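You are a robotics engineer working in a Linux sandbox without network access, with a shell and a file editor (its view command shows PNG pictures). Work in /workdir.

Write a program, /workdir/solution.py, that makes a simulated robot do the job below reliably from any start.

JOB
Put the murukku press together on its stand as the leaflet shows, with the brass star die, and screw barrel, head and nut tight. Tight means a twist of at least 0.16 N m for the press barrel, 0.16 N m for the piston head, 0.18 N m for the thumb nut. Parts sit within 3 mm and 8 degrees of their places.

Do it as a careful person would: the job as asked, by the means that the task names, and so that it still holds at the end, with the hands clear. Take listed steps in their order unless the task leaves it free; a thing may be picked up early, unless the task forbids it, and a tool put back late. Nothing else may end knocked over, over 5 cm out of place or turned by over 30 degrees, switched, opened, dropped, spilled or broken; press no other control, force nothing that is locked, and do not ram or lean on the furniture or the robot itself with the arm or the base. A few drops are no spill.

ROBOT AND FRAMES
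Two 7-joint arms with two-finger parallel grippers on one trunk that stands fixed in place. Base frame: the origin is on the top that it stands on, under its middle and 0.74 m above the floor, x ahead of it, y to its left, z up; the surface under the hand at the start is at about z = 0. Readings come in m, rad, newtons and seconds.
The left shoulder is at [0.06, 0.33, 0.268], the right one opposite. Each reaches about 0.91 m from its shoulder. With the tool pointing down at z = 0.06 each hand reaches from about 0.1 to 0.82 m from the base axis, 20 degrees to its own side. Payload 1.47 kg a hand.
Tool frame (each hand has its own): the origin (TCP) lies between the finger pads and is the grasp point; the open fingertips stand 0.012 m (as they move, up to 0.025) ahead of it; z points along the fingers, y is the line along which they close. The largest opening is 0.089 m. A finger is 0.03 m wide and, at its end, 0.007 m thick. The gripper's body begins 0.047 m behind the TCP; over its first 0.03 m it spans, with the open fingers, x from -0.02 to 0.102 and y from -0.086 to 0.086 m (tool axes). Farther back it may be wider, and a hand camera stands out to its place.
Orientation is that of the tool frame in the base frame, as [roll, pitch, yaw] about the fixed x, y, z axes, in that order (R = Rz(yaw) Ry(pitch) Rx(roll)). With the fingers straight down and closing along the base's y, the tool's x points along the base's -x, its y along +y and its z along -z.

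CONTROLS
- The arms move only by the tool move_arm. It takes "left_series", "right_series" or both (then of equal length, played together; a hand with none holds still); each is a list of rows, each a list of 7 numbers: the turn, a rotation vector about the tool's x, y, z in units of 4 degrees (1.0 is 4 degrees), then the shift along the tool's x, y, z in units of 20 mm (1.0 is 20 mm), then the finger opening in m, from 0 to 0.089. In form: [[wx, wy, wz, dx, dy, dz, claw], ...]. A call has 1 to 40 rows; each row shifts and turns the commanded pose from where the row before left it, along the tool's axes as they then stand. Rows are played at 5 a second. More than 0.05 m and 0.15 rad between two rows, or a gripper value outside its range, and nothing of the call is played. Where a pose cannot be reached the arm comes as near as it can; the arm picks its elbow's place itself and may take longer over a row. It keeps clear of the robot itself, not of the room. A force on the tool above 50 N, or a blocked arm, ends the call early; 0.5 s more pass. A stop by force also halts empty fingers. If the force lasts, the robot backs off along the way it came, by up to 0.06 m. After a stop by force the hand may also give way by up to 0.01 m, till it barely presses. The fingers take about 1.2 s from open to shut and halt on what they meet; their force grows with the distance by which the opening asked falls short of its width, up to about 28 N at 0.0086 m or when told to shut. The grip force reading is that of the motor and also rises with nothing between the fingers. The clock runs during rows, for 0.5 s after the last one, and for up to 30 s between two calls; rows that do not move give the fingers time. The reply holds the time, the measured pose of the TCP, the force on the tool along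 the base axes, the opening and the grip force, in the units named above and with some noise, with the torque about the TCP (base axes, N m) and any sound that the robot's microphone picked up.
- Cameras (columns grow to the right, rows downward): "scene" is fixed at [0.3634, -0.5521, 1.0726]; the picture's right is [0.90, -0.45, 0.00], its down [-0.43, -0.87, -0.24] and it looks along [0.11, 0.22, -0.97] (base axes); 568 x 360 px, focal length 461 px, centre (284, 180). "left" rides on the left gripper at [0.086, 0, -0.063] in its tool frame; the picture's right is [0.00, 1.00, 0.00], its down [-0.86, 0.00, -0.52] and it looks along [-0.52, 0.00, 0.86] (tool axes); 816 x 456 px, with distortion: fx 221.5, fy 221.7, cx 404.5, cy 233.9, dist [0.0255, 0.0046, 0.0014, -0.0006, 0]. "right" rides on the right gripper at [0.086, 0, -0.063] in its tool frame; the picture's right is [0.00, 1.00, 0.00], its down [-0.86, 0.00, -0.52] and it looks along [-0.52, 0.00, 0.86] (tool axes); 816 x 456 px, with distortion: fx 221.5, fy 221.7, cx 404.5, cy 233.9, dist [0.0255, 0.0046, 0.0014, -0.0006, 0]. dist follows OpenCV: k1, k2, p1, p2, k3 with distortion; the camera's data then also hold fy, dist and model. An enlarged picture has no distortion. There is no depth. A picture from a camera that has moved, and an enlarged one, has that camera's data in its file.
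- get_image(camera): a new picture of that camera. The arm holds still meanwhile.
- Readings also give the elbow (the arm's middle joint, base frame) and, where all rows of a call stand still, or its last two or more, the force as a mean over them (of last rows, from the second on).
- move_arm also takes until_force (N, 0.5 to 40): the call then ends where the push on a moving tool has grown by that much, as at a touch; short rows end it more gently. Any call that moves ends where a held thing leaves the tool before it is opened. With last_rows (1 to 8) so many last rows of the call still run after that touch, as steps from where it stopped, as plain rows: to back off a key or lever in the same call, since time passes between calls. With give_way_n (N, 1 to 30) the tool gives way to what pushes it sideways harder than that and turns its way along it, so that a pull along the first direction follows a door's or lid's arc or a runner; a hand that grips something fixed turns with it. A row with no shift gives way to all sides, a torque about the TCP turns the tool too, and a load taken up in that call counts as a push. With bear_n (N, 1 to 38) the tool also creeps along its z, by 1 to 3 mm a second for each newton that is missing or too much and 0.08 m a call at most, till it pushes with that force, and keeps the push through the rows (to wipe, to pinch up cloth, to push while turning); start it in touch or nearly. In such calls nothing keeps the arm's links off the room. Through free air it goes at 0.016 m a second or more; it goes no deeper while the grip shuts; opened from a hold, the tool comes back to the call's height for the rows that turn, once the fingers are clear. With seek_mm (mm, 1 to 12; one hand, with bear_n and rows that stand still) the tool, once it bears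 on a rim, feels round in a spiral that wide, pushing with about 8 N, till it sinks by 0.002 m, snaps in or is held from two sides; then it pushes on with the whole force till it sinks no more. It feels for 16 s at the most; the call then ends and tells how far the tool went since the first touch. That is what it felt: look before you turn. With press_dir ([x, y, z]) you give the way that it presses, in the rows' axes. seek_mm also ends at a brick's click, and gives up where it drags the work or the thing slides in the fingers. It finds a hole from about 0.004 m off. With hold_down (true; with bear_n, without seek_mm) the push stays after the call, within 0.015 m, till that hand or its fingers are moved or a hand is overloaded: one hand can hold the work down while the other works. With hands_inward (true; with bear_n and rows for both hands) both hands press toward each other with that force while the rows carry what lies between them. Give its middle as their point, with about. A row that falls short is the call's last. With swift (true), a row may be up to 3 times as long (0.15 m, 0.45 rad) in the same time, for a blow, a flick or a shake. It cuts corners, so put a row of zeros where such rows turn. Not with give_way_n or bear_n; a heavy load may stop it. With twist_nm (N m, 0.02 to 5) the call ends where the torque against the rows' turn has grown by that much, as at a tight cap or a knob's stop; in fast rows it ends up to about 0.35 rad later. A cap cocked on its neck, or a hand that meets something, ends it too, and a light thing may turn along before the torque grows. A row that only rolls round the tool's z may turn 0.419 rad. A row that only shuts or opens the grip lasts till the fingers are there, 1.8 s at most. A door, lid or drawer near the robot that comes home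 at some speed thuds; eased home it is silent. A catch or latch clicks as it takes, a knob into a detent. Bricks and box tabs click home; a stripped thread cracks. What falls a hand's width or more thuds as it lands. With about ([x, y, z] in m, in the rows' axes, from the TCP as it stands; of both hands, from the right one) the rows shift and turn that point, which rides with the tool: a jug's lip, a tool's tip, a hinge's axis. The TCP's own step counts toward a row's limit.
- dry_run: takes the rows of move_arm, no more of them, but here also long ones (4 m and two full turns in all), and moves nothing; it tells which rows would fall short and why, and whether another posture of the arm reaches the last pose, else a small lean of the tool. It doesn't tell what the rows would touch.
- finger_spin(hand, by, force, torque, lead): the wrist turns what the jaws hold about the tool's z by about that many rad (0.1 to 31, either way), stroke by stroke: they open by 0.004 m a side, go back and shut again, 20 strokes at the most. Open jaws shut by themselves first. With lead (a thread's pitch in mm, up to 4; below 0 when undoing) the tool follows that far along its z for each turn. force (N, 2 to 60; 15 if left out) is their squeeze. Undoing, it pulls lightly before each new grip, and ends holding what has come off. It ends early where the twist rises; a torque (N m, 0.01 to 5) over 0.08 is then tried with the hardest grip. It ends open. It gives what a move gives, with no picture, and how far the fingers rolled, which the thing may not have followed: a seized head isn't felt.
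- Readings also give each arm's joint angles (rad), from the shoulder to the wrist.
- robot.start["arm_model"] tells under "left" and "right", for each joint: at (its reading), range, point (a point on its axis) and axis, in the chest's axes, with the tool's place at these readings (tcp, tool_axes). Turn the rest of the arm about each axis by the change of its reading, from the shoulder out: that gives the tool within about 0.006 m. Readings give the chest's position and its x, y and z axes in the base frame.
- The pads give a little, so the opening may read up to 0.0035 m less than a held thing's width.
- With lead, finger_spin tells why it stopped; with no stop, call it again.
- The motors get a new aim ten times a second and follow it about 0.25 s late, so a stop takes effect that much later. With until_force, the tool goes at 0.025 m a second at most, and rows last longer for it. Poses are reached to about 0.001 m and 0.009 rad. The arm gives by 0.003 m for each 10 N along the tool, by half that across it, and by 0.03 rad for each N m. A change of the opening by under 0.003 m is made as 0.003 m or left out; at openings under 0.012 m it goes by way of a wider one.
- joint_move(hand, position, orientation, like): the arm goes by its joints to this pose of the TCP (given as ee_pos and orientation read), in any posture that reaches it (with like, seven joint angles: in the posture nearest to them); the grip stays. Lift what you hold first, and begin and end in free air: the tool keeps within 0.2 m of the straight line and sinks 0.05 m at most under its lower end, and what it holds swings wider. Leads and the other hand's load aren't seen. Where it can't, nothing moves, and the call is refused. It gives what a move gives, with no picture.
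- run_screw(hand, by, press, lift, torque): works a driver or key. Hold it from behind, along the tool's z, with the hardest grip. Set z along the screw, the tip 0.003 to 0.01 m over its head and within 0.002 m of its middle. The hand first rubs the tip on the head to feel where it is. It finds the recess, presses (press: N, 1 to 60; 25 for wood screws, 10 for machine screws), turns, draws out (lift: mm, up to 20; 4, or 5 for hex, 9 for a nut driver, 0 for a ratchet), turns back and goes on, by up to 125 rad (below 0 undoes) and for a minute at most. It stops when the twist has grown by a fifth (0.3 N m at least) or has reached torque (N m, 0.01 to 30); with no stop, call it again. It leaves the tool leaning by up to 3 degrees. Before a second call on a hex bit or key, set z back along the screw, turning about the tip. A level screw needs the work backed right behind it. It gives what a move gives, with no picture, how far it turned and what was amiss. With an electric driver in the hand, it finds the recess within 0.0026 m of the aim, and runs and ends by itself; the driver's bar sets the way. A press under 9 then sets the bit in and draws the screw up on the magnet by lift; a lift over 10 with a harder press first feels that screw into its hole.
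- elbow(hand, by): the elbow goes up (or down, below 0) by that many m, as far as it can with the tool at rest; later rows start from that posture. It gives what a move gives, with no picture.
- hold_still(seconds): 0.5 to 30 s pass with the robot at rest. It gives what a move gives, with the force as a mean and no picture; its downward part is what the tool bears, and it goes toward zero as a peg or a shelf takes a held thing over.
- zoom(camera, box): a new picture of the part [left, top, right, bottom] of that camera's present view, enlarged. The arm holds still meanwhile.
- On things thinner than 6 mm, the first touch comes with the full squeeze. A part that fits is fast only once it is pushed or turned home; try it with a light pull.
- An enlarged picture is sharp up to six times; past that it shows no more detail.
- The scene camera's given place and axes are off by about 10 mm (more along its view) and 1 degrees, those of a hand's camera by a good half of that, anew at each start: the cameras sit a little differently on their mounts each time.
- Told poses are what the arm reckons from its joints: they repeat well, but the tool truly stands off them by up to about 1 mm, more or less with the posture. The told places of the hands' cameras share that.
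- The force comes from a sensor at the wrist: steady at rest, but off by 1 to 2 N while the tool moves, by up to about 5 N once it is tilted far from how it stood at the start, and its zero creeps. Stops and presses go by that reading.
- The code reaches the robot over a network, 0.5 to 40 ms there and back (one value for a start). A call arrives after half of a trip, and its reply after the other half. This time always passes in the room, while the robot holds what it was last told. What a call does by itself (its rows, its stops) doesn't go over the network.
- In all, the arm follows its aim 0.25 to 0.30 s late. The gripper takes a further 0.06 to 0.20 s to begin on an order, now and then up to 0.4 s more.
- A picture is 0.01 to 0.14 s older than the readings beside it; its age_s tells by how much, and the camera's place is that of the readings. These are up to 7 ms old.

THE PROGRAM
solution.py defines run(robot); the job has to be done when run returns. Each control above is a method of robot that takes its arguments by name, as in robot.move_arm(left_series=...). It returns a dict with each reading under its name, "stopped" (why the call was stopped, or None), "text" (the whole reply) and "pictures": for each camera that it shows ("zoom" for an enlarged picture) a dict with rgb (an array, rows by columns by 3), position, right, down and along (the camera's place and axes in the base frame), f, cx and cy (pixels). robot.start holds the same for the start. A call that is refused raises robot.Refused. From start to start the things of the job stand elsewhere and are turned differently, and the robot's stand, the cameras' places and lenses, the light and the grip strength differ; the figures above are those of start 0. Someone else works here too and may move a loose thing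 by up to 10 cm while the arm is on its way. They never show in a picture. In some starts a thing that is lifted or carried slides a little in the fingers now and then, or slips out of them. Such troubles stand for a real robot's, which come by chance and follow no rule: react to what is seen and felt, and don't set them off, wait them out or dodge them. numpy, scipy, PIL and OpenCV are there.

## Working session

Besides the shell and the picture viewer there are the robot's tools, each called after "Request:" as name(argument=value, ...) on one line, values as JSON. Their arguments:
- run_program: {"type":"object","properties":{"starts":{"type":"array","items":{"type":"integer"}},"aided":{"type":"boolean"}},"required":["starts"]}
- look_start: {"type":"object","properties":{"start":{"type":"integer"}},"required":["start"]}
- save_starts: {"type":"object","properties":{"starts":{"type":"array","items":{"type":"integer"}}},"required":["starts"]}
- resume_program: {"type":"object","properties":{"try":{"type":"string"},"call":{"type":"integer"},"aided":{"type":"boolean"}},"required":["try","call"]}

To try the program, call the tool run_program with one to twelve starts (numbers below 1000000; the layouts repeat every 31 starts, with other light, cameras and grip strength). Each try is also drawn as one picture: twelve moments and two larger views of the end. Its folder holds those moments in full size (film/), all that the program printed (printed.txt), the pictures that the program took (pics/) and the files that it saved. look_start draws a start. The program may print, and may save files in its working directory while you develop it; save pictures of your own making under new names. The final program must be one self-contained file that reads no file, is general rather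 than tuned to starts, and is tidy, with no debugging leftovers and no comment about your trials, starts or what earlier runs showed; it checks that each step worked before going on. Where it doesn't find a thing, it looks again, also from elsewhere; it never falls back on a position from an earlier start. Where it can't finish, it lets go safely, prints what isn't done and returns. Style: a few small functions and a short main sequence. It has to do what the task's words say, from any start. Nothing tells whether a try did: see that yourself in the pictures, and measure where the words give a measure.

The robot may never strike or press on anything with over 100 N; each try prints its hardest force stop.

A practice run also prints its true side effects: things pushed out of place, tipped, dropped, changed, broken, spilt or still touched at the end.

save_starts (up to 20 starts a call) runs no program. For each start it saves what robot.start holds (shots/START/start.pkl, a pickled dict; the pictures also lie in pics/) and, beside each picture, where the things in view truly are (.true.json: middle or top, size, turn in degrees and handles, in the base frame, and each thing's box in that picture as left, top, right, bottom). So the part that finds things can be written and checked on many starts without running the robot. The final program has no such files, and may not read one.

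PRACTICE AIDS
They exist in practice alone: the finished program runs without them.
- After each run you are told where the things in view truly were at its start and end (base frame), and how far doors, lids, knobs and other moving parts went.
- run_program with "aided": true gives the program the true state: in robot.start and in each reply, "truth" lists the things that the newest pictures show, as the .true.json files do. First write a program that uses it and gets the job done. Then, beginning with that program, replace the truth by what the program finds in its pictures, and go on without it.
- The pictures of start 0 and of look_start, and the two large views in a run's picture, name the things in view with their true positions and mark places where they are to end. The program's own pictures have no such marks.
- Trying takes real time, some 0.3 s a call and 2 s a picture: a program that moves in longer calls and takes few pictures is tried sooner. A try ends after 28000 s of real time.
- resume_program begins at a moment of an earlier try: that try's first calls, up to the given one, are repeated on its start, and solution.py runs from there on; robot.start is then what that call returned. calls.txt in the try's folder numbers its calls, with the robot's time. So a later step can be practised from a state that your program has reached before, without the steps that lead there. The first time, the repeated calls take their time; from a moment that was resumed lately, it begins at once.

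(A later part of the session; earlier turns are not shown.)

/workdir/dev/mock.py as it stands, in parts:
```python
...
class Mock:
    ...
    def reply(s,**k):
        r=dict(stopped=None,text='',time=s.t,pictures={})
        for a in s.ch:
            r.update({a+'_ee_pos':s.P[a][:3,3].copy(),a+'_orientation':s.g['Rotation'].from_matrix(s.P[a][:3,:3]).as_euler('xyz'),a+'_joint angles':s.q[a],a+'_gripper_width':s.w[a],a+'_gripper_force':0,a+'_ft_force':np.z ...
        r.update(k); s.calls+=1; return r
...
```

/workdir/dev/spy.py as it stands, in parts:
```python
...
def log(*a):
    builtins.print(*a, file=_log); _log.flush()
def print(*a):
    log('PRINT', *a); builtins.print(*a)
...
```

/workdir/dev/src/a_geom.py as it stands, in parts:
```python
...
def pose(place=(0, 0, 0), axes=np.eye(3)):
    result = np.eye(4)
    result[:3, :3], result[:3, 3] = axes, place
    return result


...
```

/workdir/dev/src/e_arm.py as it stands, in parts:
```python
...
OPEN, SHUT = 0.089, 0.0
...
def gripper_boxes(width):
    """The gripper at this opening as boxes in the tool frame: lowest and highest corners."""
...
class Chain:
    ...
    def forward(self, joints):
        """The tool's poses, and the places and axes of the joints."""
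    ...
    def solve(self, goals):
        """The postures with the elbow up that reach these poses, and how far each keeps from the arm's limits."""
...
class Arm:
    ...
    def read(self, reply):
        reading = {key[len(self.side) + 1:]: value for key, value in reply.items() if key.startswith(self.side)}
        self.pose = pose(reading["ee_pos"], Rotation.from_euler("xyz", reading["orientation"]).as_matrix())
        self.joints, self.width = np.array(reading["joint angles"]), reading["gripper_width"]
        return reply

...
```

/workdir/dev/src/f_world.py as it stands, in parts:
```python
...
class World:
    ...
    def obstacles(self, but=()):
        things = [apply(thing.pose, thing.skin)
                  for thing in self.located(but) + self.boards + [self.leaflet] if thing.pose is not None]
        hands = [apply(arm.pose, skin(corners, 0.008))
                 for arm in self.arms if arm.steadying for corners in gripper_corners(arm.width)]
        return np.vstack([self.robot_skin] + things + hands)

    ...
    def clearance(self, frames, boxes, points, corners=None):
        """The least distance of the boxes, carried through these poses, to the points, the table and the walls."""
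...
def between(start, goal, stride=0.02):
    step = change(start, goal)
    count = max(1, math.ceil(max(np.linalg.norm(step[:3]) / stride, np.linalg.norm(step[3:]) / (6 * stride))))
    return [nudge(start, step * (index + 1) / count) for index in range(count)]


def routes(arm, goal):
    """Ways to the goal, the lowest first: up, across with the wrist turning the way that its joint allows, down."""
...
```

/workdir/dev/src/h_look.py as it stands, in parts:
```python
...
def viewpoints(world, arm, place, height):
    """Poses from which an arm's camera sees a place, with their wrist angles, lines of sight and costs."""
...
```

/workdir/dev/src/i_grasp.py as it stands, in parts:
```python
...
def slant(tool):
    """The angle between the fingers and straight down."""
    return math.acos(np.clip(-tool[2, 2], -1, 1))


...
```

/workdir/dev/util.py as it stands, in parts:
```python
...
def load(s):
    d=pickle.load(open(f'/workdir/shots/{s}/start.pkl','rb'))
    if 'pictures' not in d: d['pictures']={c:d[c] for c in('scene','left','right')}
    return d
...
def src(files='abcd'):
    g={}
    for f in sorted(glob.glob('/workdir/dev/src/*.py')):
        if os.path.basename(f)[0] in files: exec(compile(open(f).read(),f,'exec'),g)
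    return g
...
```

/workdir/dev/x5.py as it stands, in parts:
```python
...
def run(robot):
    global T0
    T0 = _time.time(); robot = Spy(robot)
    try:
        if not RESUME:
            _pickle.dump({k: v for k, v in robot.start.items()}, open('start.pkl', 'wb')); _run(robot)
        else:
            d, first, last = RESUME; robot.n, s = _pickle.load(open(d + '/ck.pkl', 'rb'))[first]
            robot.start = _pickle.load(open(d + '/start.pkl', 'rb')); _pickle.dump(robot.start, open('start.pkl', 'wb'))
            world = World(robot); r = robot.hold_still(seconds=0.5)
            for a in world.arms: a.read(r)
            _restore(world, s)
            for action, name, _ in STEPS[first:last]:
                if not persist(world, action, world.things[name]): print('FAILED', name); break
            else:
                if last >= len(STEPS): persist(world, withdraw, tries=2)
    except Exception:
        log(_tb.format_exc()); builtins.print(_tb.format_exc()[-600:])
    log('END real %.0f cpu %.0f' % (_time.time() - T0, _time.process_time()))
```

```bash
cd /workdir; cat dev/mock.py | head -70; cat dev/t14.py; grep -n '#62 ' runs/029_start3/log.txt | cut -c1-250
```

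```text
"""Kinematic stand-in for the robot: no physics, no pictures."""
from util import *
class Mock:
    class Refused(Exception): pass
    def __init__(s, g, start):
        s.g=g; s.start=load(start); s.t=0; s.calls=0; s.pics=0; s.dry=0; s.dryfail=0
        R=g['Rotation']; chest=g['pose'](s.start['chest position'],np.transpose(s.start['chest axes']))
        s.ch={k:g['Chain'](s.start['arm_model'][k],chest) for k in('left','right')}
        s.P={k:g['pose'](s.start[k+'_ee_pos'],R.from_euler('xyz',s.start[k+'_orientation']).as_matrix()) for k in s.ch}
        s.q={k:np.array(s.start[k+'_joint angles']) for k in s.ch}; s.w={k:0.089 for k in s.ch}
        s.mount={k:g['inverse'](s.P[k])@g['pose'](p['position'],np.c_[p['right'],p['down'],p['along']]) for k,p in s.start['pictures'].items() if k in s.ch}
        s.held={}; s.track=[]
    def ik(s,side,q,G):
        g=s.g; ch=s.ch[side]; q=q.copy()
        for _ in range(30):
            F,pv,ax=ch.forward(q[None]); F,pv,ax=F[0],pv[0],ax[0]
            m=np.r_[G[:3,3]-F[:3,3],0.2*g['turn_vector'](G[:3,:3]@F[:3,:3].T)]
            if np.linalg.norm(m)<2e-4: return q,True
            J=np.c_[np.cross(ax,F[:3,3]-pv),0.2*ax]; W=J*np.array([1,1,.2,1,.5,1,1])[:,None]
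            st=W@np.linalg.solve(J.T@W+2e-4*np.eye(6),m)
            N=np.eye(7)-W@np.linalg.solve(J.T@W+2e-4*np.eye(6),J.T)
            q=np.clip(q+st/max(1,abs(st).max()/.4)+N@(np.array([0,0,-.15,0,0,0,0])*q),ch.limits[:,0]+.02,ch.limits[:,1]-.02)
        return q,np.linalg.norm(m)<2e-3
    def body(s,side,q,P):
        pv=s.ch[side].forward(q[None])[1][0]
        return np.vstack([np.linspace(pv[1],pv[3],6),np.linspace(pv[3],pv[5],6),np.linspace(P[:3,3],s.g['apply'](P,[0,0,-.3]),6)])
    def sim(s,side,rows,long=False):
        g=s.g; P=s.P[side].copy(); q=s.q[side]; why=None; o='left' if side=='right' else 'right'; B=s.body(o,s.q[o],s.P[o]); path=[]
        if not 1<=len(rows)<=40: raise s.Refused('rows %d'%len(rows))
        for i,r in enumerate(rows):
            w=np.radians(4)*np.array(r[:3]); d=0.02*np.array(r[3:6])
            if not long and (np.linalg.norm(d)>.05 or (np.linalg.norm(w)>.15 and (np.linalg.norm(w[:2])>1e-3 or abs(w[2])>.419))): raise s.Refused('long row')
            n=int(max(1,np.ceil(np.linalg.norm(d)/.05),np.ceil(np.linalg.norm(w)/.3)))
            for k in range(1,n+1):
                Q=P@g['pose'](d*k/n,g['turn'](w*k/n)); q,ok=s.ik(side,q,Q)
                if not ok: why=why or 'limits row %d q=%s'%(i,q.round(1))
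                A=s.body(side,q,Q)
                if np.linalg.norm(A[:,None]-B,axis=2).min()<0.06: why=why or 'other arm'
                path.append((Q,q))
            P=Q
        return P,q,why,path
    def reply(s,**k):
        r=dict(stopped=None,text='',time=s.t,pictures={})
        for a in s.ch:
            r.update({a+'_ee_pos':s.P[a][:3,3].copy(),a+'_orientation':s.g['Rotation'].from_matrix(s.P[a][:3,:3]).as_euler('xyz'),a+'_joint angles':s.q[a],a+'_gripper_width':s.w[a],a+'_gripper_force':0,a+'_ft_force':np.zeros(3),a+'_torque':np.zeros(3)})
        r.update(k); s.calls+=1; return r
    def move_arm(s,**k):
        side='left' if 'left_series' in k else 'right'; rows=k[side+'_series']
        P,q,why,path=s.sim(side,rows)
        if why: print('   MOCK falls short',side,why,P[:3,3])
        s.track+=[(side,)+p for p in path]
        s.P[side],s.q[side]=P,q; s.w[side]=max(rows[-1][6],s.held.get(side,0)); s.t+=.2*len(rows)+.5
        return s.reply()
    def dry_run(s,**k):
        side='left' if 'left_series' in k else 'right'; why=s.sim(side,k[side+'_series'],True)[2]; s.dry+=1; s.dryfail+=bool(why)
        return s.reply(text='would fall short '+why if why else 'ok')
    def hold_still(s,seconds): s.t+=seconds; return s.reply()
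    def pic(s,camera):
        p=dict(s.start['pictures'][camera]); s.pics+=1; p['rgb']=p['rgb'][:8,:8]; p.pop('dist',0)
        if camera in s.ch:
            C=s.P[camera]@s.mount[camera]; p.update(position=C[:3,3],right=C[:3,0],down=C[:3,1],along=C[:3,2])
        return p
    def get_image(s,camera): return s.reply(pictures={camera:s.pic(camera)})
    def zoom(s,camera,box): return s.reply(pictures={'zoom':s.pic(camera)})
"""Planning check of the whole job on the kinematic mock, perception replaced by truth."""
from mock import *
import time, traceback
def trial(s,verbose=False):
    g=src('abcdefghijk'); G=type('G',(),g); pose,turn,Z,X,Y,apply=g['pose'],g['turn'],g['Z'],g['X'],g['Y'],g['apply']
    T=true(s); robot=Mock(g,s); out=[]
    for d in glob.glob('/workdir/runs/02[35]_start%d'%s): T=dict(pickle.load(open(d+'/shots.pkl','rb'))[-1]['truth'],**T)
    def tp(thing):
        t=T[NAMES[thing.name]]; R=turn(np.radians(t['yaw'])*Z)@turn(np.radians(t['tilt'])*X)
        f=pose(t['centre'],R)@pose(-thing.middle); low=apply(f,thing.corners)[:,2].min()
        if t['tilt']<3 or low<0: f[2,3]+=min((h-low for h in g['LEVELS']),key=abs)
        return f
    def identify(world,thing,*a):
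        if NAMES[thing.name] in T: thing.pose=tp(thing); return True
    def spot(world,*a): world.stack[0].pose=tp(world.stack[0]); return True
    def map_table(world,views):
        for b,n in zip(world.boards,('die board','crank board')): b.pose=pose(T[n]['centre'][:2]+[0],turn(np.radians(T[n]['yaw'])*Z)) if n in T else None
        world.bare=world.on_bench(apply(world.leaflet.pose,g['box'](np.arange(-.55,.55,.01),np.arange(-.42,-.1,.01),[0])))
    g.update(identify=identify,spot_stand=spot,map_table=map_table,settle=lambda th,st,v,o:(st,1.0),fit=lambda th,st,*a,**k:(st,1.0),fit_mounting=lambda *a:1.0,fit_stack=lambda w,v:(w.stack[0].pose[:3,3].copy(),)*2)
    A=g['Arm']; bp=g['best_place']; g['best_place']=lambda v,m,f,st,an:(f[0],1) if st==0 else bp(v,m,f,st,an)
    def feel(self,goal,force=4,stride=.001):
        if stride==0.003: force=6
        if force!=6: goal=g['shifted'](goal,{4:0.004 if sys._getframe(1).f_code.co_name=='seat' else .012,3:0.007}[force]*Z)
        self.move(goal,stride=.01); return force!=6
    def shut_on(self,width): self.claw=0.0; robot.held[self.side]=width; self.grip(0); return True
    grip0=A.grip
    def grip(self,claw):
        if claw>0: robot.held[self.side]=0
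        grip0(self,claw)
    roll0=A.roll
    def roll(self,angle,step=.41,wait=0,**o):
        roll0(self,angle,step,wait,**o); return 'twist_nm' in o
    A.feel,A.shut_on,A.grip,A.roll=feel,shut_on,grip,roll
    def wrap(name,show):
        f=g[name]
        def w(*a,**k):
            r=f(*a,**k); out.append(show(r,*a))
            if verbose: print(out[-1])
            return r
        g[name]=w
    wrap('pick',lambda r,w,a,t,d:'%s%s%s%s'%(t.name[:2],a.side[0].upper(),'' if d else '*','(%.0f)'%np.degrees(g['slant'](a.aim)) if r else '!'))
    wrap('come_to_turn',lambda r,*a:'s%.1f'%r[2]); wrap('stop_steadying',lambda r,w,h:'help(%.0f%s)'%(np.degrees(g['slant'](h.aim)),'u' if h.aim[2,0]>0 else 'd'))
    g['print']=lambda *a:out.append('['+a[0]+']') if 'put together' not in a[0] else None
    if HOOK: HOOK(g,robot)
    t0=time.time()
    try: g['run'](robot)
    except Exception: traceback.print_exc()
    print(s,' '.join(out),'t=%.0f calls %d pics %d dry %d/%d cpu %.0f'%(robot.t,robot.calls,robot.pics,robot.dryfail,robot.dry,time.time()-t0),flush=True)
HOOK=None
if __name__=='__main__':
  for s in map(int,sys.argv[1:]): trial(s)
70:  #62 move_a l {'n': 5} t=146 p=[0.5627 0.5186 0.0963] tilt=17.0 yaw=-120 f=[ 0.  -0.3  0. ] tq=[0.06 0.   0.02] w=0.0715 g=0 q=[ 1.8 -0.6 -2.   2.1 -1.1  0.8  1.5] 
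```

```bash
cd /workdir; grep 'move_a l' runs/029_start3/log.txt | sed 's/ f=.*q=/ q=/' | cut -c1-150 | head -40; cat > dev/rw.py <<'E'
"""Rebuilds a world from a run's checkpoint on the mock."""
from mock import *
import re
def rebuild(run,step,call=None):
    g=src('abcdefghijk'); d='/workdir/runs/'+run; s=pickle.load(open(d+'/ck.pkl','rb'))[step][1]
    import mock; mock.load=lambda _:pickle.load(open(d+'/start.pkl','rb'))
    robot=Mock(g,0); world=g['World'](robot)
    for n,(p,m) in s['things'].items(): world.things[n].pose,world.things[n].missed_at=p,m
    world.stack=[world.things[n] for n in s['stack']]; world.gauged_by=next((a for a in world.arms if a.side==s['gauged']),None)
    for b,p in zip(world.boards,s['boards']): b.pose=p
    world.leaflet.pose,world.walls,world.bare=s['leaflet'],s['walls'],s['bare']
    for a,e in zip(world.arms,s['arms']):
        a.aim,a.claw,a.posts=e['aim'],e['claw'],e['posts']; vars(a.eye).update(e['eye']); robot.P[a.side]=a.aim; robot.q[a.side]=a.chain.solve(a.aim[None])[0][0]
    for l in open(d+'/log.txt'):
        m=re.match(r' +#(\d+) move_a (.) .* p=\[([^]]*)\].* w=(\S+) .*q=\[([^]]*)\]',l)
        if m and call and int(m[1])<=call:
            a=world.arms[m[2]=='r']; q=np.array(m[5].split(),float); P=a.chain.forward(q[None])[0][0]; P[:3,3]=np.array(m[3].split(),float)
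            robot.P[a.side]=a.aim=P; robot.q[a.side]=q; robot.w[a.side]=a.claw=float(m[4])
    for a in world.arms: a.read(robot.reply())
    return g,world,robot
E
cat > dev/t22.py <<'E'
from rw import *
g,w,robot=rebuild('029_start3',0,62); arm=w.arms[0]; globals().update({k:v for k,v in g.items() if not k.startswith('__')})
w.things['ring'].pose=pose((0.577,0.542,0)); arm.claw=OPEN
fr,wr,si,co=viewpoints(w,arm,w.axis,0.14); print(len(fr))
pts=w.obstacles(); print('start',w.clearance([arm.aim],gripper_boxes(OPEN),pts))
for r in list(routes(arm,fr[0]))[::2]:
    frames=[f for p in zip([arm.aim]+r,r) for f in between(*p)]
    print(np.round([1000*w.clearance([f],gripper_boxes(OPEN),pts) for f in frames[::2]]).astype(int), np.round([np.degrees(slant(f)) for f in r]).astype(int))
E
python dev/t22.py
```

```text
  #1 move_a l {'n': 6} t=3 p=[0.3094 0.3431 0.55  ] tilt=0.2 yaw=0 q=[-0.7 -0.5  0.3  1.5  0.2  2.1  2.8] 
  #4 move_a l {'n': 12} t=9 p=[0.2448 0.5797 0.2697] tilt=0.3 yaw=15 q=[-0.9 -0.6 -0.   2.4 -0.   1.3  2.5] 
  #7 move_a l {'n': 29} t=16 p=[0.3426 0.6062 0.2692] tilt=0.3 yaw=-165 q=[-0.3 -0.3 -0.5  2.2 -0.1  1.2 -0.4] 
  #10 move_a l {'n': 12} t=19 p=[0.4265 0.2957 0.2693] tilt=0.2 yaw=150 q=[ 0.2 -0.4 -0.1  2.3 -0.   1.2 -0.4] 
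  #13 move_a l {'n': 29} t=26 p=[0.34   0.3458 0.2693] tilt=0.1 yaw=-30 q=[-0.5 -0.7  0.3  2.5  0.2  1.4  2.3] 
  #16 move_a l {'n': 11} t=30 p=[0.3125 0.1819 0.2688] tilt=0.2 yaw=-75 q=[-0.1 -0.8  0.5  2.5  0.4  1.4  2. ] 
  #19 move_a l {'n': 31} t=37 p=[0.3381 0.0853 0.2693] tilt=0.2 yaw=105 q=[ 0.5 -0.4  0.2  2.3  0.1  1.2 -0.6] 
  #24 move_a l {'n': 12} t=45 p=[ 0.3107 -0.271   0.27  ] tilt=0.1 yaw=75 q=[ 1.   0.7  0.4  0.9 -0.3  1.5 -0.5] 
  #27 move_a l {'n': 29} t=52 p=[ 0.3364 -0.1742  0.2699] tilt=0.1 yaw=-105 q=[ 1.1  0.3 -0.1  1.5  0.   1.3  2.4] 
  #30 move_a l {'n': 14} t=56 p=[0.3076 0.2674 0.2394] tilt=0.2 yaw=-60 q=[ 0.7 -0.8 -0.4  2.6 -0.3  1.3  2.6] 
  #33 move_a l {'n': 26} t=62 p=[0.3325 0.2237 0.1386] tilt=0.2 yaw=150 q=[ 1.4 -0.9 -1.   2.7 -0.8  1.2  0.5] 
  #36 move_a l {'n': 20} t=67 p=[0.2618 0.1534 0.219 ] tilt=0.2 yaw=45 q=[ 1.9 -1.2 -0.8  2.6 -0.8  1.6 -0.9] 
  #39 move_a l {'n': 30} t=74 p=[0.4038 0.2942 0.1384] tilt=0.3 yaw=-135 q=[ 1.2 -0.6 -1.1  2.6 -0.6  1.   1.4] 
  #40 move_a l {'n': 1} t=75 p=[0.4034 0.2947 0.1397] tilt=0.3 yaw=-135 q=[ 1.2 -0.6 -1.1  2.6 -0.6  1.   1.4] 
  #43 move_a l {'n': 15} t=109 p=[0.4579 0.6004 0.1399] tilt=0.1 yaw=-60 q=[ 1.4 -0.4 -1.9  2.1 -0.5  1.   1.9] 
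  #44 move_a l {'n': 1} t=110 p=[0.4596 0.5989 0.1401] tilt=0.1 yaw=-60 q=[ 1.4 -0.4 -1.9  2.1 -0.5  1.   1.9] 
  #47 move_a l {'n': 29} t=117 p=[0.4602 0.5993 0.1408] tilt=0.4 yaw=150 q=[ 1.3 -0.8 -1.6  2.1 -0.9  1.2 -0.5] 
  #50 move_a l {'n': 18} t=124 p=[0.4586 0.608  0.1074] tilt=5.3 yaw=-118 q=[ 1.4 -0.7 -1.9  2.  -0.7  1.1  0.9] 
  #52 move_a l {'n': 1} t=125 p=[0.459  0.6052 0.0781] tilt=5.3 yaw=-118 q=[ 1.4 -0.7 -1.9  2.1 -0.8  1.   1. ] 
  #53 move_a l {'n': 14, 'until_force': 6} t=128 p=[0.4586 0.6014 0.0372] tilt=5.3 yaw=-118 q=[ 1.5 -0.8 -2.   2.1 -0.8  0.9  1. ] 
  #54 move_a l {'n': 1} t=130 p=[0.4585 0.6015 0.0373] tilt=5.3 yaw=-118 q=[ 1.5 -0.8 -2.   2.1 -0.8  0.9  1. ] 
  #55 move_a l {'n': 4} t=132 p=[0.4581 0.6009 0.0774] tilt=5.3 yaw=-118 q=[ 1.4 -0.7 -1.9  2.1 -0.8  1.   1. ] 
  #57 move_a l {'n': 12} t=136 p=[0.5738 0.5369 0.0686] tilt=10.1 yaw=-120 q=[ 1.9 -0.7 -2.1  2.  -1.   0.9  1.4] 
  #59 move_a l {'n': 1} t=137 p=[0.5735 0.5368 0.0631] tilt=17.0 yaw=-120 q=[ 1.9 -0.7 -2.1  2.  -1.2  0.8  1.5] 
  #60 move_a l {'n': 32, 'until_force': 3} t=143 p=[0.5735 0.5369 0.0291] tilt=17.0 yaw=-120 q=[ 1.9 -0.7 -2.2  2.  -1.3  0.8  1.6] stopped in row 26 
  #61 move_a l {'n': 1} t=144 p=[0.5735 0.5369 0.0291] tilt=17.0 yaw=-120 q=[ 1.9 -0.7 -2.2  2.  -1.3  0.8  1.6] 
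  #62 move_a l {'n': 5} t=146 p=[0.5627 0.5186 0.0963] tilt=17.0 yaw=-120 q=[ 1.8 -0.6 -2.   2.1 -1.1  0.8  1.5] 
94
start 0.007030180036167943
[  7  -4 -11  -2  11   1   7  29  39  40  40  40  40  40  40  40  40  40  40] [18 15 14 14 14 15 14 14 12 10  7  4  0  0]
[21 12 18 29 40 39 40 40 40 40 40 40 40 40 40 40 40 40 40] [18 15 14 14 14 15 14 14 12 10  7  4  0  0]
[  0 -19 -20 -11 -12  -4 -14  -4   6  16  27  40  40  40  40  40  40  40  40] [18 15 14 14 14 15 14 14 12 10  7  4  0  0]
[ 7 12 -3  5  7 22  9 20 36 40 40 40 40 40 40 40 40 40 40 40] [18 15 14 14 14 15 14 14 12 10  7  4  0  0]
[11 23 24 29 40 40 40 40 40 40 40 40 40 40 40 40 40 40 40 40] [18 15 14 14 14 15 14 14 12 10  7  4  0  0]
[  5   3   1 -13  -2  -2 -10  -2   8  20  34  40  40  40  40  40  40  40  40  40  40  40] [18 15 14 14 14 15 14 14 12 10  7  4  0  0]
[ 8 13 17 21 23 30 38 40 40 40 40 40 40 40 40 40 40 40 40 40 40 40 40 40] [18 15 14 14 14 15 14 14 12 10  7  4  0  0]
[ 9 18 28 33 40 40 40 40 40 40 40 40 40 40 40 40 40 40 40 40 40 40 40 40] [18 15 14 14 14 15 14 14 12 10  7  4  0  0]
[ 7  8 10 13 16 20 13 12 19 30 40 40 40 40 40 40 40 40 40 40 40 40 40 40 40 40] [18 15 14 14 14 15 14 14 12 10  7  4  0  0]
[ 8 13 18 23 24 24 34 37 40 40 40 40 40 40 40 40 40 40 40 40 40 40 40 40 40 40 40 40 40] [18 15 14 14 14 15 14 14 12 10  7  4  0  0]
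[ 8 17 24 29 31 32 40 40 40 40 40 40 40 40 40 40 40 40 40 40 40 40 40 40 40 40 40 40 40] [18 15 14 14 14 15 14 14 12 10  7  4  0  0]
[ 7 10 13 16 19 18 17 16 20 13 12 19 30 40 40 40 40 40 40 40 40 40 40 40 40 40 40 40 40 40 40 40] [18 15 14 14 14 15 14 14 12 10  7  4  0  0]
[ 7 13 18 24 24 24 24 24 24 34 37 40 40 40 40 40 40 40 40 40 40 40 40 40 40 40 40 40 40 40 40 40 40 40 40] [18 15 14 14 14 15 14 14 12 10  7  4  0  0]
[ 8 16 22 27 28 29 30 31 32 40 40 40 40 40 40 40 40 40 40 40 40 40 40 40 40 40 40 40 40 40 40 40 40 40 40] [18 15 14 14 14 15 14 14 12 10  7  4  0  0]
```

```bash
cd /workdir; wc -l dev/src/*.py; cat dev/src/a_geom.py dev/src/b_parts.py dev/src/c_view.py
```

```text
  128 dev/src/a_geom.py
   70 dev/src/b_parts.py
   94 dev/src/c_view.py
  137 dev/src/d_fit.py
  217 dev/src/e_arm.py
  163 dev/src/f_world.py
  145 dev/src/g_find.py
  222 dev/src/h_look.py
  214 dev/src/i_grasp.py
  326 dev/src/j_build.py
   55 dev/src/k_main.py
 1771 total
"""Puts the murukku press together: ring, star die, barrel, piston head, crank, washer, thumb nut."""
import heapq
import itertools
import math

import cv2
import numpy as np
from scipy import ndimage
from scipy.spatial import ConvexHull, cKDTree
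from scipy.spatial.transform import Rotation

MM = 0.001
X, Y, Z = np.eye(3)
DOWN = np.diag([-1.0, 1.0, -1.0])


class Trouble(Exception):
    """A step did not work out."""


class NoRoom(Trouble):
    """A hand cannot get to where it is needed."""


# ---------------------------------------------------------------- geometry

def unit(v):
    return np.asarray(v, float) / np.linalg.norm(v)


def turn(vector):
    return cv2.Rodrigues(np.asarray(vector, float))[0]


def turn_vector(matrix):
    return Rotation.from_matrix(matrix).as_rotvec()


def swing(a, b):
    """The shortest turn that takes the direction a to b."""
    axis = np.cross(a, b)
    if np.linalg.norm(axis) < 1e-9:
        return np.eye(3) if np.dot(a, b) > 0 else turn(math.pi * unit(np.cross(a, [0.6, 0.48, 0.64])))
    return turn(unit(axis) * math.atan2(np.linalg.norm(axis), np.dot(a, b)))


def level(angle):
    return np.array([math.cos(angle), math.sin(angle), 0.0])


def bearing(v):
    return math.atan2(v[1], v[0])


def wrap(angle, period=2 * math.pi):
    return (angle + period / 2) % period - period / 2


def pose(place=(0, 0, 0), axes=np.eye(3)):
    result = np.eye(4)
    result[:3, :3], result[:3, 3] = axes, place
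    return result


def inverse(frame):
    return pose(-frame[:3, :3].T @ frame[:3, 3], frame[:3, :3].T)


def apply(frame, points):
    return np.asarray(points) @ frame[:3, :3].T + frame[:3, 3]


def shifted(frame, shift):
    return pose(frame[:3, 3] + shift, frame[:3, :3])


def from_above(place, yaw):
    """A tool pose with the fingers straight down; at yaw 0 they close along y."""
    return pose(place, turn(yaw * Z) @ DOWN)


def tilt_of(frame):
    return math.degrees(math.acos(np.clip(frame[2, 2], -1, 1)))


def gap(a, b):
    return float(np.linalg.norm(a[:3, 3] - b[:3, 3]))


def box(x, y, z):
    return np.array(list(itertools.product(x, y, z)), float)


def lathe(*profile, x=0.0):
    """The corners of a convex body of revolution; the profile is (radius, height) in mm."""
    angles = np.linspace(0, 2 * math.pi, 48, endpoint=False)
    return MM * np.vstack([np.c_[x + r * np.cos(angles), r * np.sin(angles), np.full(48, z)] for r, z in profile])


def in_polygon(points, polygon):
    """How far points lie inside a convex polygon whose corners run counter-clockwise."""
    edges = np.roll(polygon, -1, 0) - polygon
    inward = np.c_[-edges[:, 1], edges[:, 0]] / (np.linalg.norm(edges, axis=1)[:, None] + 1e-12)
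    return (points @ inward.T - (polygon * inward).sum(1)).min(1)


def hull_order(points):
    return cv2.convexHull(points.astype(np.float32), returnPoints=False)[:, 0]


def ramp(value, low, high):
    return np.clip((value - low) / (high - low), 0, 1)


def skin(corners, spacing):
    """Points scattered over the surface of a convex body."""
    faces = corners[ConvexHull(corners).simplices]
    areas = np.linalg.norm(np.cross(faces[:, 1] - faces[:, 0], faces[:, 2] - faces[:, 0]), axis=1) / 2
    chance, count = np.random.default_rng(0), int(areas.sum() / spacing ** 2)
    chosen = faces[chance.choice(len(faces), count, p=areas / areas.sum())]
    return np.vstack([corners, (chance.dirichlet(np.ones(3), count)[..., None] * chosen).sum(1)])


def box_distance(points, boxes):
    """The least distance from any of the points to any of the boxes; below 0 inside."""
    beyond = np.maximum(boxes[:, 0] - points[:, None], points[:, None] - boxes[:, 1])
    distances = np.linalg.norm(np.maximum(beyond, 0), axis=2) + np.minimum(beyond.max(2), 0)
    return distances.min(initial=1.0)


# ---------------------------------------------------------------- the things

class Thing:
    """Convex pieces, each with its colour, round an upright z axis that starts at the foot.

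    A waist is a round stretch to take it by: its x, its z, its width, and how far the fingertips go past it, in mm.
    The rests are the angles about x, in degrees, at which it can lie. A two-way thing is the same upside down.
    """

    def __init__(self, name, pieces, waists=(), rests=(0,), hole=(), two_way=False, spacing=3.5 * MM):
        self.name, self.pieces, self.waists, self.rests = name, pieces, MM * np.array(waists), rests
        self.hole, self.two_way = hole, two_way
        self.colours = [colour for colour in ("brass", "wood") if colour in dict(pieces)] or [pieces[0][0]]
        self.corners = np.vstack([points for _, points in pieces])
        self.skin = np.vstack([skin(points, spacing) for _, points in pieces])
        self.middle = (self.corners.min(0) + self.corners.max(0)) / 2
        self.radius = np.linalg.norm(self.corners - self.middle, axis=1).max()
        self.height = self.corners[:, 2].max()
        self.thin = self.height < 5 * MM
        self.pose, self.missed_at = None, []

    @property
    def centre(self):
        return apply(self.pose, self.middle)

    @property
    def top(self):
        return apply(self.pose, self.corners)[:, 2].max()

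    def like_poses(self):
        flip = pose(self.height * Z, turn(math.pi * X))
        return [self.pose, self.pose @ flip] if self.two_way else [self.pose]

    def lose(self):
        self.missed_at.append(self.centre)
        self.pose = None


def make_things():
    disc = lathe((24.5, 0), (24.5, 2.4))
    lever = MM * np.vstack([box([0], (-7, 7), (0.5, 4.2)), box([66], (-8.5, 8.5), (0.5, 4.2))])
    things = [
        Thing("stand", [("wood", lathe((58, 16), (58, 19.6), (57.3, 21.3), (55.6, 22))),
                        ("shade", lathe((58, 0), (58, 16)))]),
        Thing("barrel", [("brass", lathe((24.5, 0), (24.5, 95)))], [(0, 78, 50, 9)], (0, 90), two_way=True),
        Thing("ring", [("brass", lathe((29, 0), (29, 16)))], [(0, 11, 58, 4)], (0, 90, 180),
              [lathe((18, 0)), lathe((18, 3)), lathe((25.5, 16))]),
        Thing("head", [("brass", lathe((20, 0), (21.8, 2), (21.8, 6))), ("brass", lathe((8, 6), (8, 13))),
                       ("steel", lathe((6, 13), (6, 102))), ("brass", lathe((29, 71.5), (29, 87))),
                       ("brass", lathe((10, 87), (9, 97))), ("steel", lathe((8, 102), (8, 107))),
                       ("steel", MM * box((-4, 4), (-4, 4), (107, 118))), ("steel", lathe((3, 118), (3, 131)))],
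              [(0, 79.5, 58, 8)], (0, 84, 120)),
        Thing("star die", [("brass", disc)], [(0, 1.2, 49, 4.7)], two_way=True),
        Thing("crank", [("brass", lathe((10.5, 0), (10.5, 12))), ("brass", lever),
                        ("wood", lathe((8, 4.2), (10, 30), (9.5, 40), (7, 46), x=63))],
              [(0, 7.5, 21, 5), (63, 31, 20, 9)], (0, 35, -35, 90, -90)),
        Thing("nut", [("brass", lathe((8, 0), (8, 4.5))), ("brass", lathe((14, 4.5), (14, 14)))],
              [(0, 9.5, 28, 5)], (0, 50, 90, 180)),
        Thing("copper die", [("wood", disc)]),
        Thing("steel die", [("steel", disc)]),
        Thing("washer", [("steel", lathe((11, 0), (11, 3)))], [(0, 1.5, 22, 4.5)], two_way=True),
    ]
    return {thing.name: thing for thing in things}


LEVELS = (0.0, 0.012, 0.021)
BOARDS = [MM * box((-half, half), (-100, 100), (0, 12)) for half in (125, 110)]
LEAFLET = MM * np.vstack([box((-210, 210), (-97, 97), [0]), box((-210, 210), (43, 97), [265])])

# ---------------------------------------------------------------- pictures

def logs(rgb):
    return np.log(cv2.GaussianBlur(rgb.astype(np.float32), (0, 0), 0.8) + 6)


class Eye:
    """What is learnt about a camera: its mounting error, and the tint that the bluish table has in it."""

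    def __init__(self, picture):
        self.error, self.calibrated = np.eye(4), False
        pixels = logs(picture["rgb"]).reshape(-1, 3)
        lit = pixels[pixels[:, 1] > np.percentile(pixels[:, 1], 70) - 0.5]
        warmth = lit[:, 0] - lit[:, 2]
        self.tint = np.median((lit - lit[:, 1:2])[warmth < np.percentile(warmth, 30)], 0)


class View:
    """An undistorted picture with its camera, sorted by colours."""

    def __init__(self, picture, eye, hiding=()):
        axes = Rotation.from_matrix(np.c_[picture["right"], picture["down"], picture["along"]]).as_matrix()
        self.told, self.eye = pose(picture["position"], axes), eye
        self.f, self.middle = picture["f"], np.array([picture["cx"], picture["cy"]]) - 0.5
        rgb = np.ascontiguousarray(picture["rgb"])
        self.seen = np.ones(rgb.shape[:2], np.uint8)
        if "dist" in picture:
            lens = np.array([[self.f, 0, self.middle[0]], [0, picture["fy"], self.middle[1]], [0, 0, 1]])
            plain = np.array([[self.f, 0, self.middle[0]], [0, self.f, self.middle[1]], [0, 0, 1]])
            rgb, white = (cv2.undistort(image, lens, np.array(picture["dist"]), None, plain)
                          for image in (rgb, 255 * self.seen))
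            self.seen = (white == 255).astype(np.uint8)
        self.rgb, self.maps = rgb, {}
        self.seen[[0, -1]] = self.seen[:, [0, -1]] = 0
        for corners in hiding:
            self.paint(self.seen, corners, 0)

    @property
    def camera(self):
        return self.told @ self.eye.error

    def project(self, points):
        local = apply(inverse(self.camera), points)
        depth = np.maximum(local[..., 2], 0.004)
        return self.middle + self.f * local[..., :2] / depth[..., None], depth

    def paint(self, image, corners, value):
        pixels = np.clip(self.project(corners)[0], -2e4, 2e4)
        cv2.fillConvexPoly(image, np.int32(np.round(pixels[hull_order(pixels)])), value)

    def likeness(self, name):
        """For each pixel how much it looks like that stuff, from 0 to 1; steel is grey on a plain ground."""
        plain = logs(self.rgb)
        r, g, b = np.moveaxis(plain - self.eye.tint, -1, 0)
        light = g - np.percentile(g, 70)
        if name == "brass":
            glare = ramp(np.exp(plain[..., :2].min(-1)), 238, 254)
            return np.maximum(ramp(g - b, 0.2, 0.5) * ramp(2 * g - r - b, 0.02, 0.22), glare)
        if name == "wood":
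            return ramp(r - g, 0.18, 0.43) * ramp(r + b - 2 * g, -0.25, -0.05)
        if name == "table":
            return ramp(b - r, -0.2, -0.08) * ramp(light, -0.9, -0.5)
        if name == "paper":
            return ramp(r - b, 0.08, 0.2) * ramp(b - r, -0.6, -0.45) * ramp(light, -0.7, -0.3)
        if name == "board":
            return ramp(-light, 0.3, 0.7) * ramp(b - r, -0.5, -0.3)
        across = 0.12 * self.f * max(0.3, -self.camera[2, 2]) / self.camera[2, 3]
        small = cv2.medianBlur(self.rgb[::4, ::4].copy(), int(np.clip(across // 8 * 2 + 1, 5, 199)))
        rise = plain - logs(cv2.resize(small, self.rgb.shape[1::-1]))
        stands_out = np.maximum(rise[..., 1], 0) + 3 * np.maximum(rise[..., 0] - rise[..., 2], 0)
        return ramp(stands_out, 0.15, 0.65) * ramp(b - r, -0.65, -0.45)

    def colour(self, name):
        """The likeness, with NaN where the view is blocked and along the picture's border."""
        if name not in self.maps:
            self.maps[name] = np.where(self.seen, self.likeness(name), np.nan).astype(np.float32)
        return self.maps[name]

    def sample(self, name, pixels):
        return ndimage.map_coordinates(self.colour(name), np.moveaxis(pixels[..., ::-1], -1, 0), order=1, cval=np.nan)

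    def covers(self, point):
        pixel, depth = self.project(point)
        return depth > 0.03 and (0 < pixel).all() and (pixel < self.seen.shape[::-1]).all()

    def shows(self, name, points):
        """The likeness at the nearest pixel to each point."""
        local = points.astype(np.float32) @ np.float32(self.camera[:3, :3]) - np.float32(self.camera[:3, 3] @ self.camera[:3, :3])
        scale = self.f / np.maximum(local[..., 2], 1e-4)
        image = self.colour(name)
        u, v = (np.clip(local[..., axis] * scale + np.float32(self.middle[axis] + 0.5), 0, size - 1).astype(np.intp)
                for axis, size in enumerate(image.shape[::-1]))
        return image[v, u]
```

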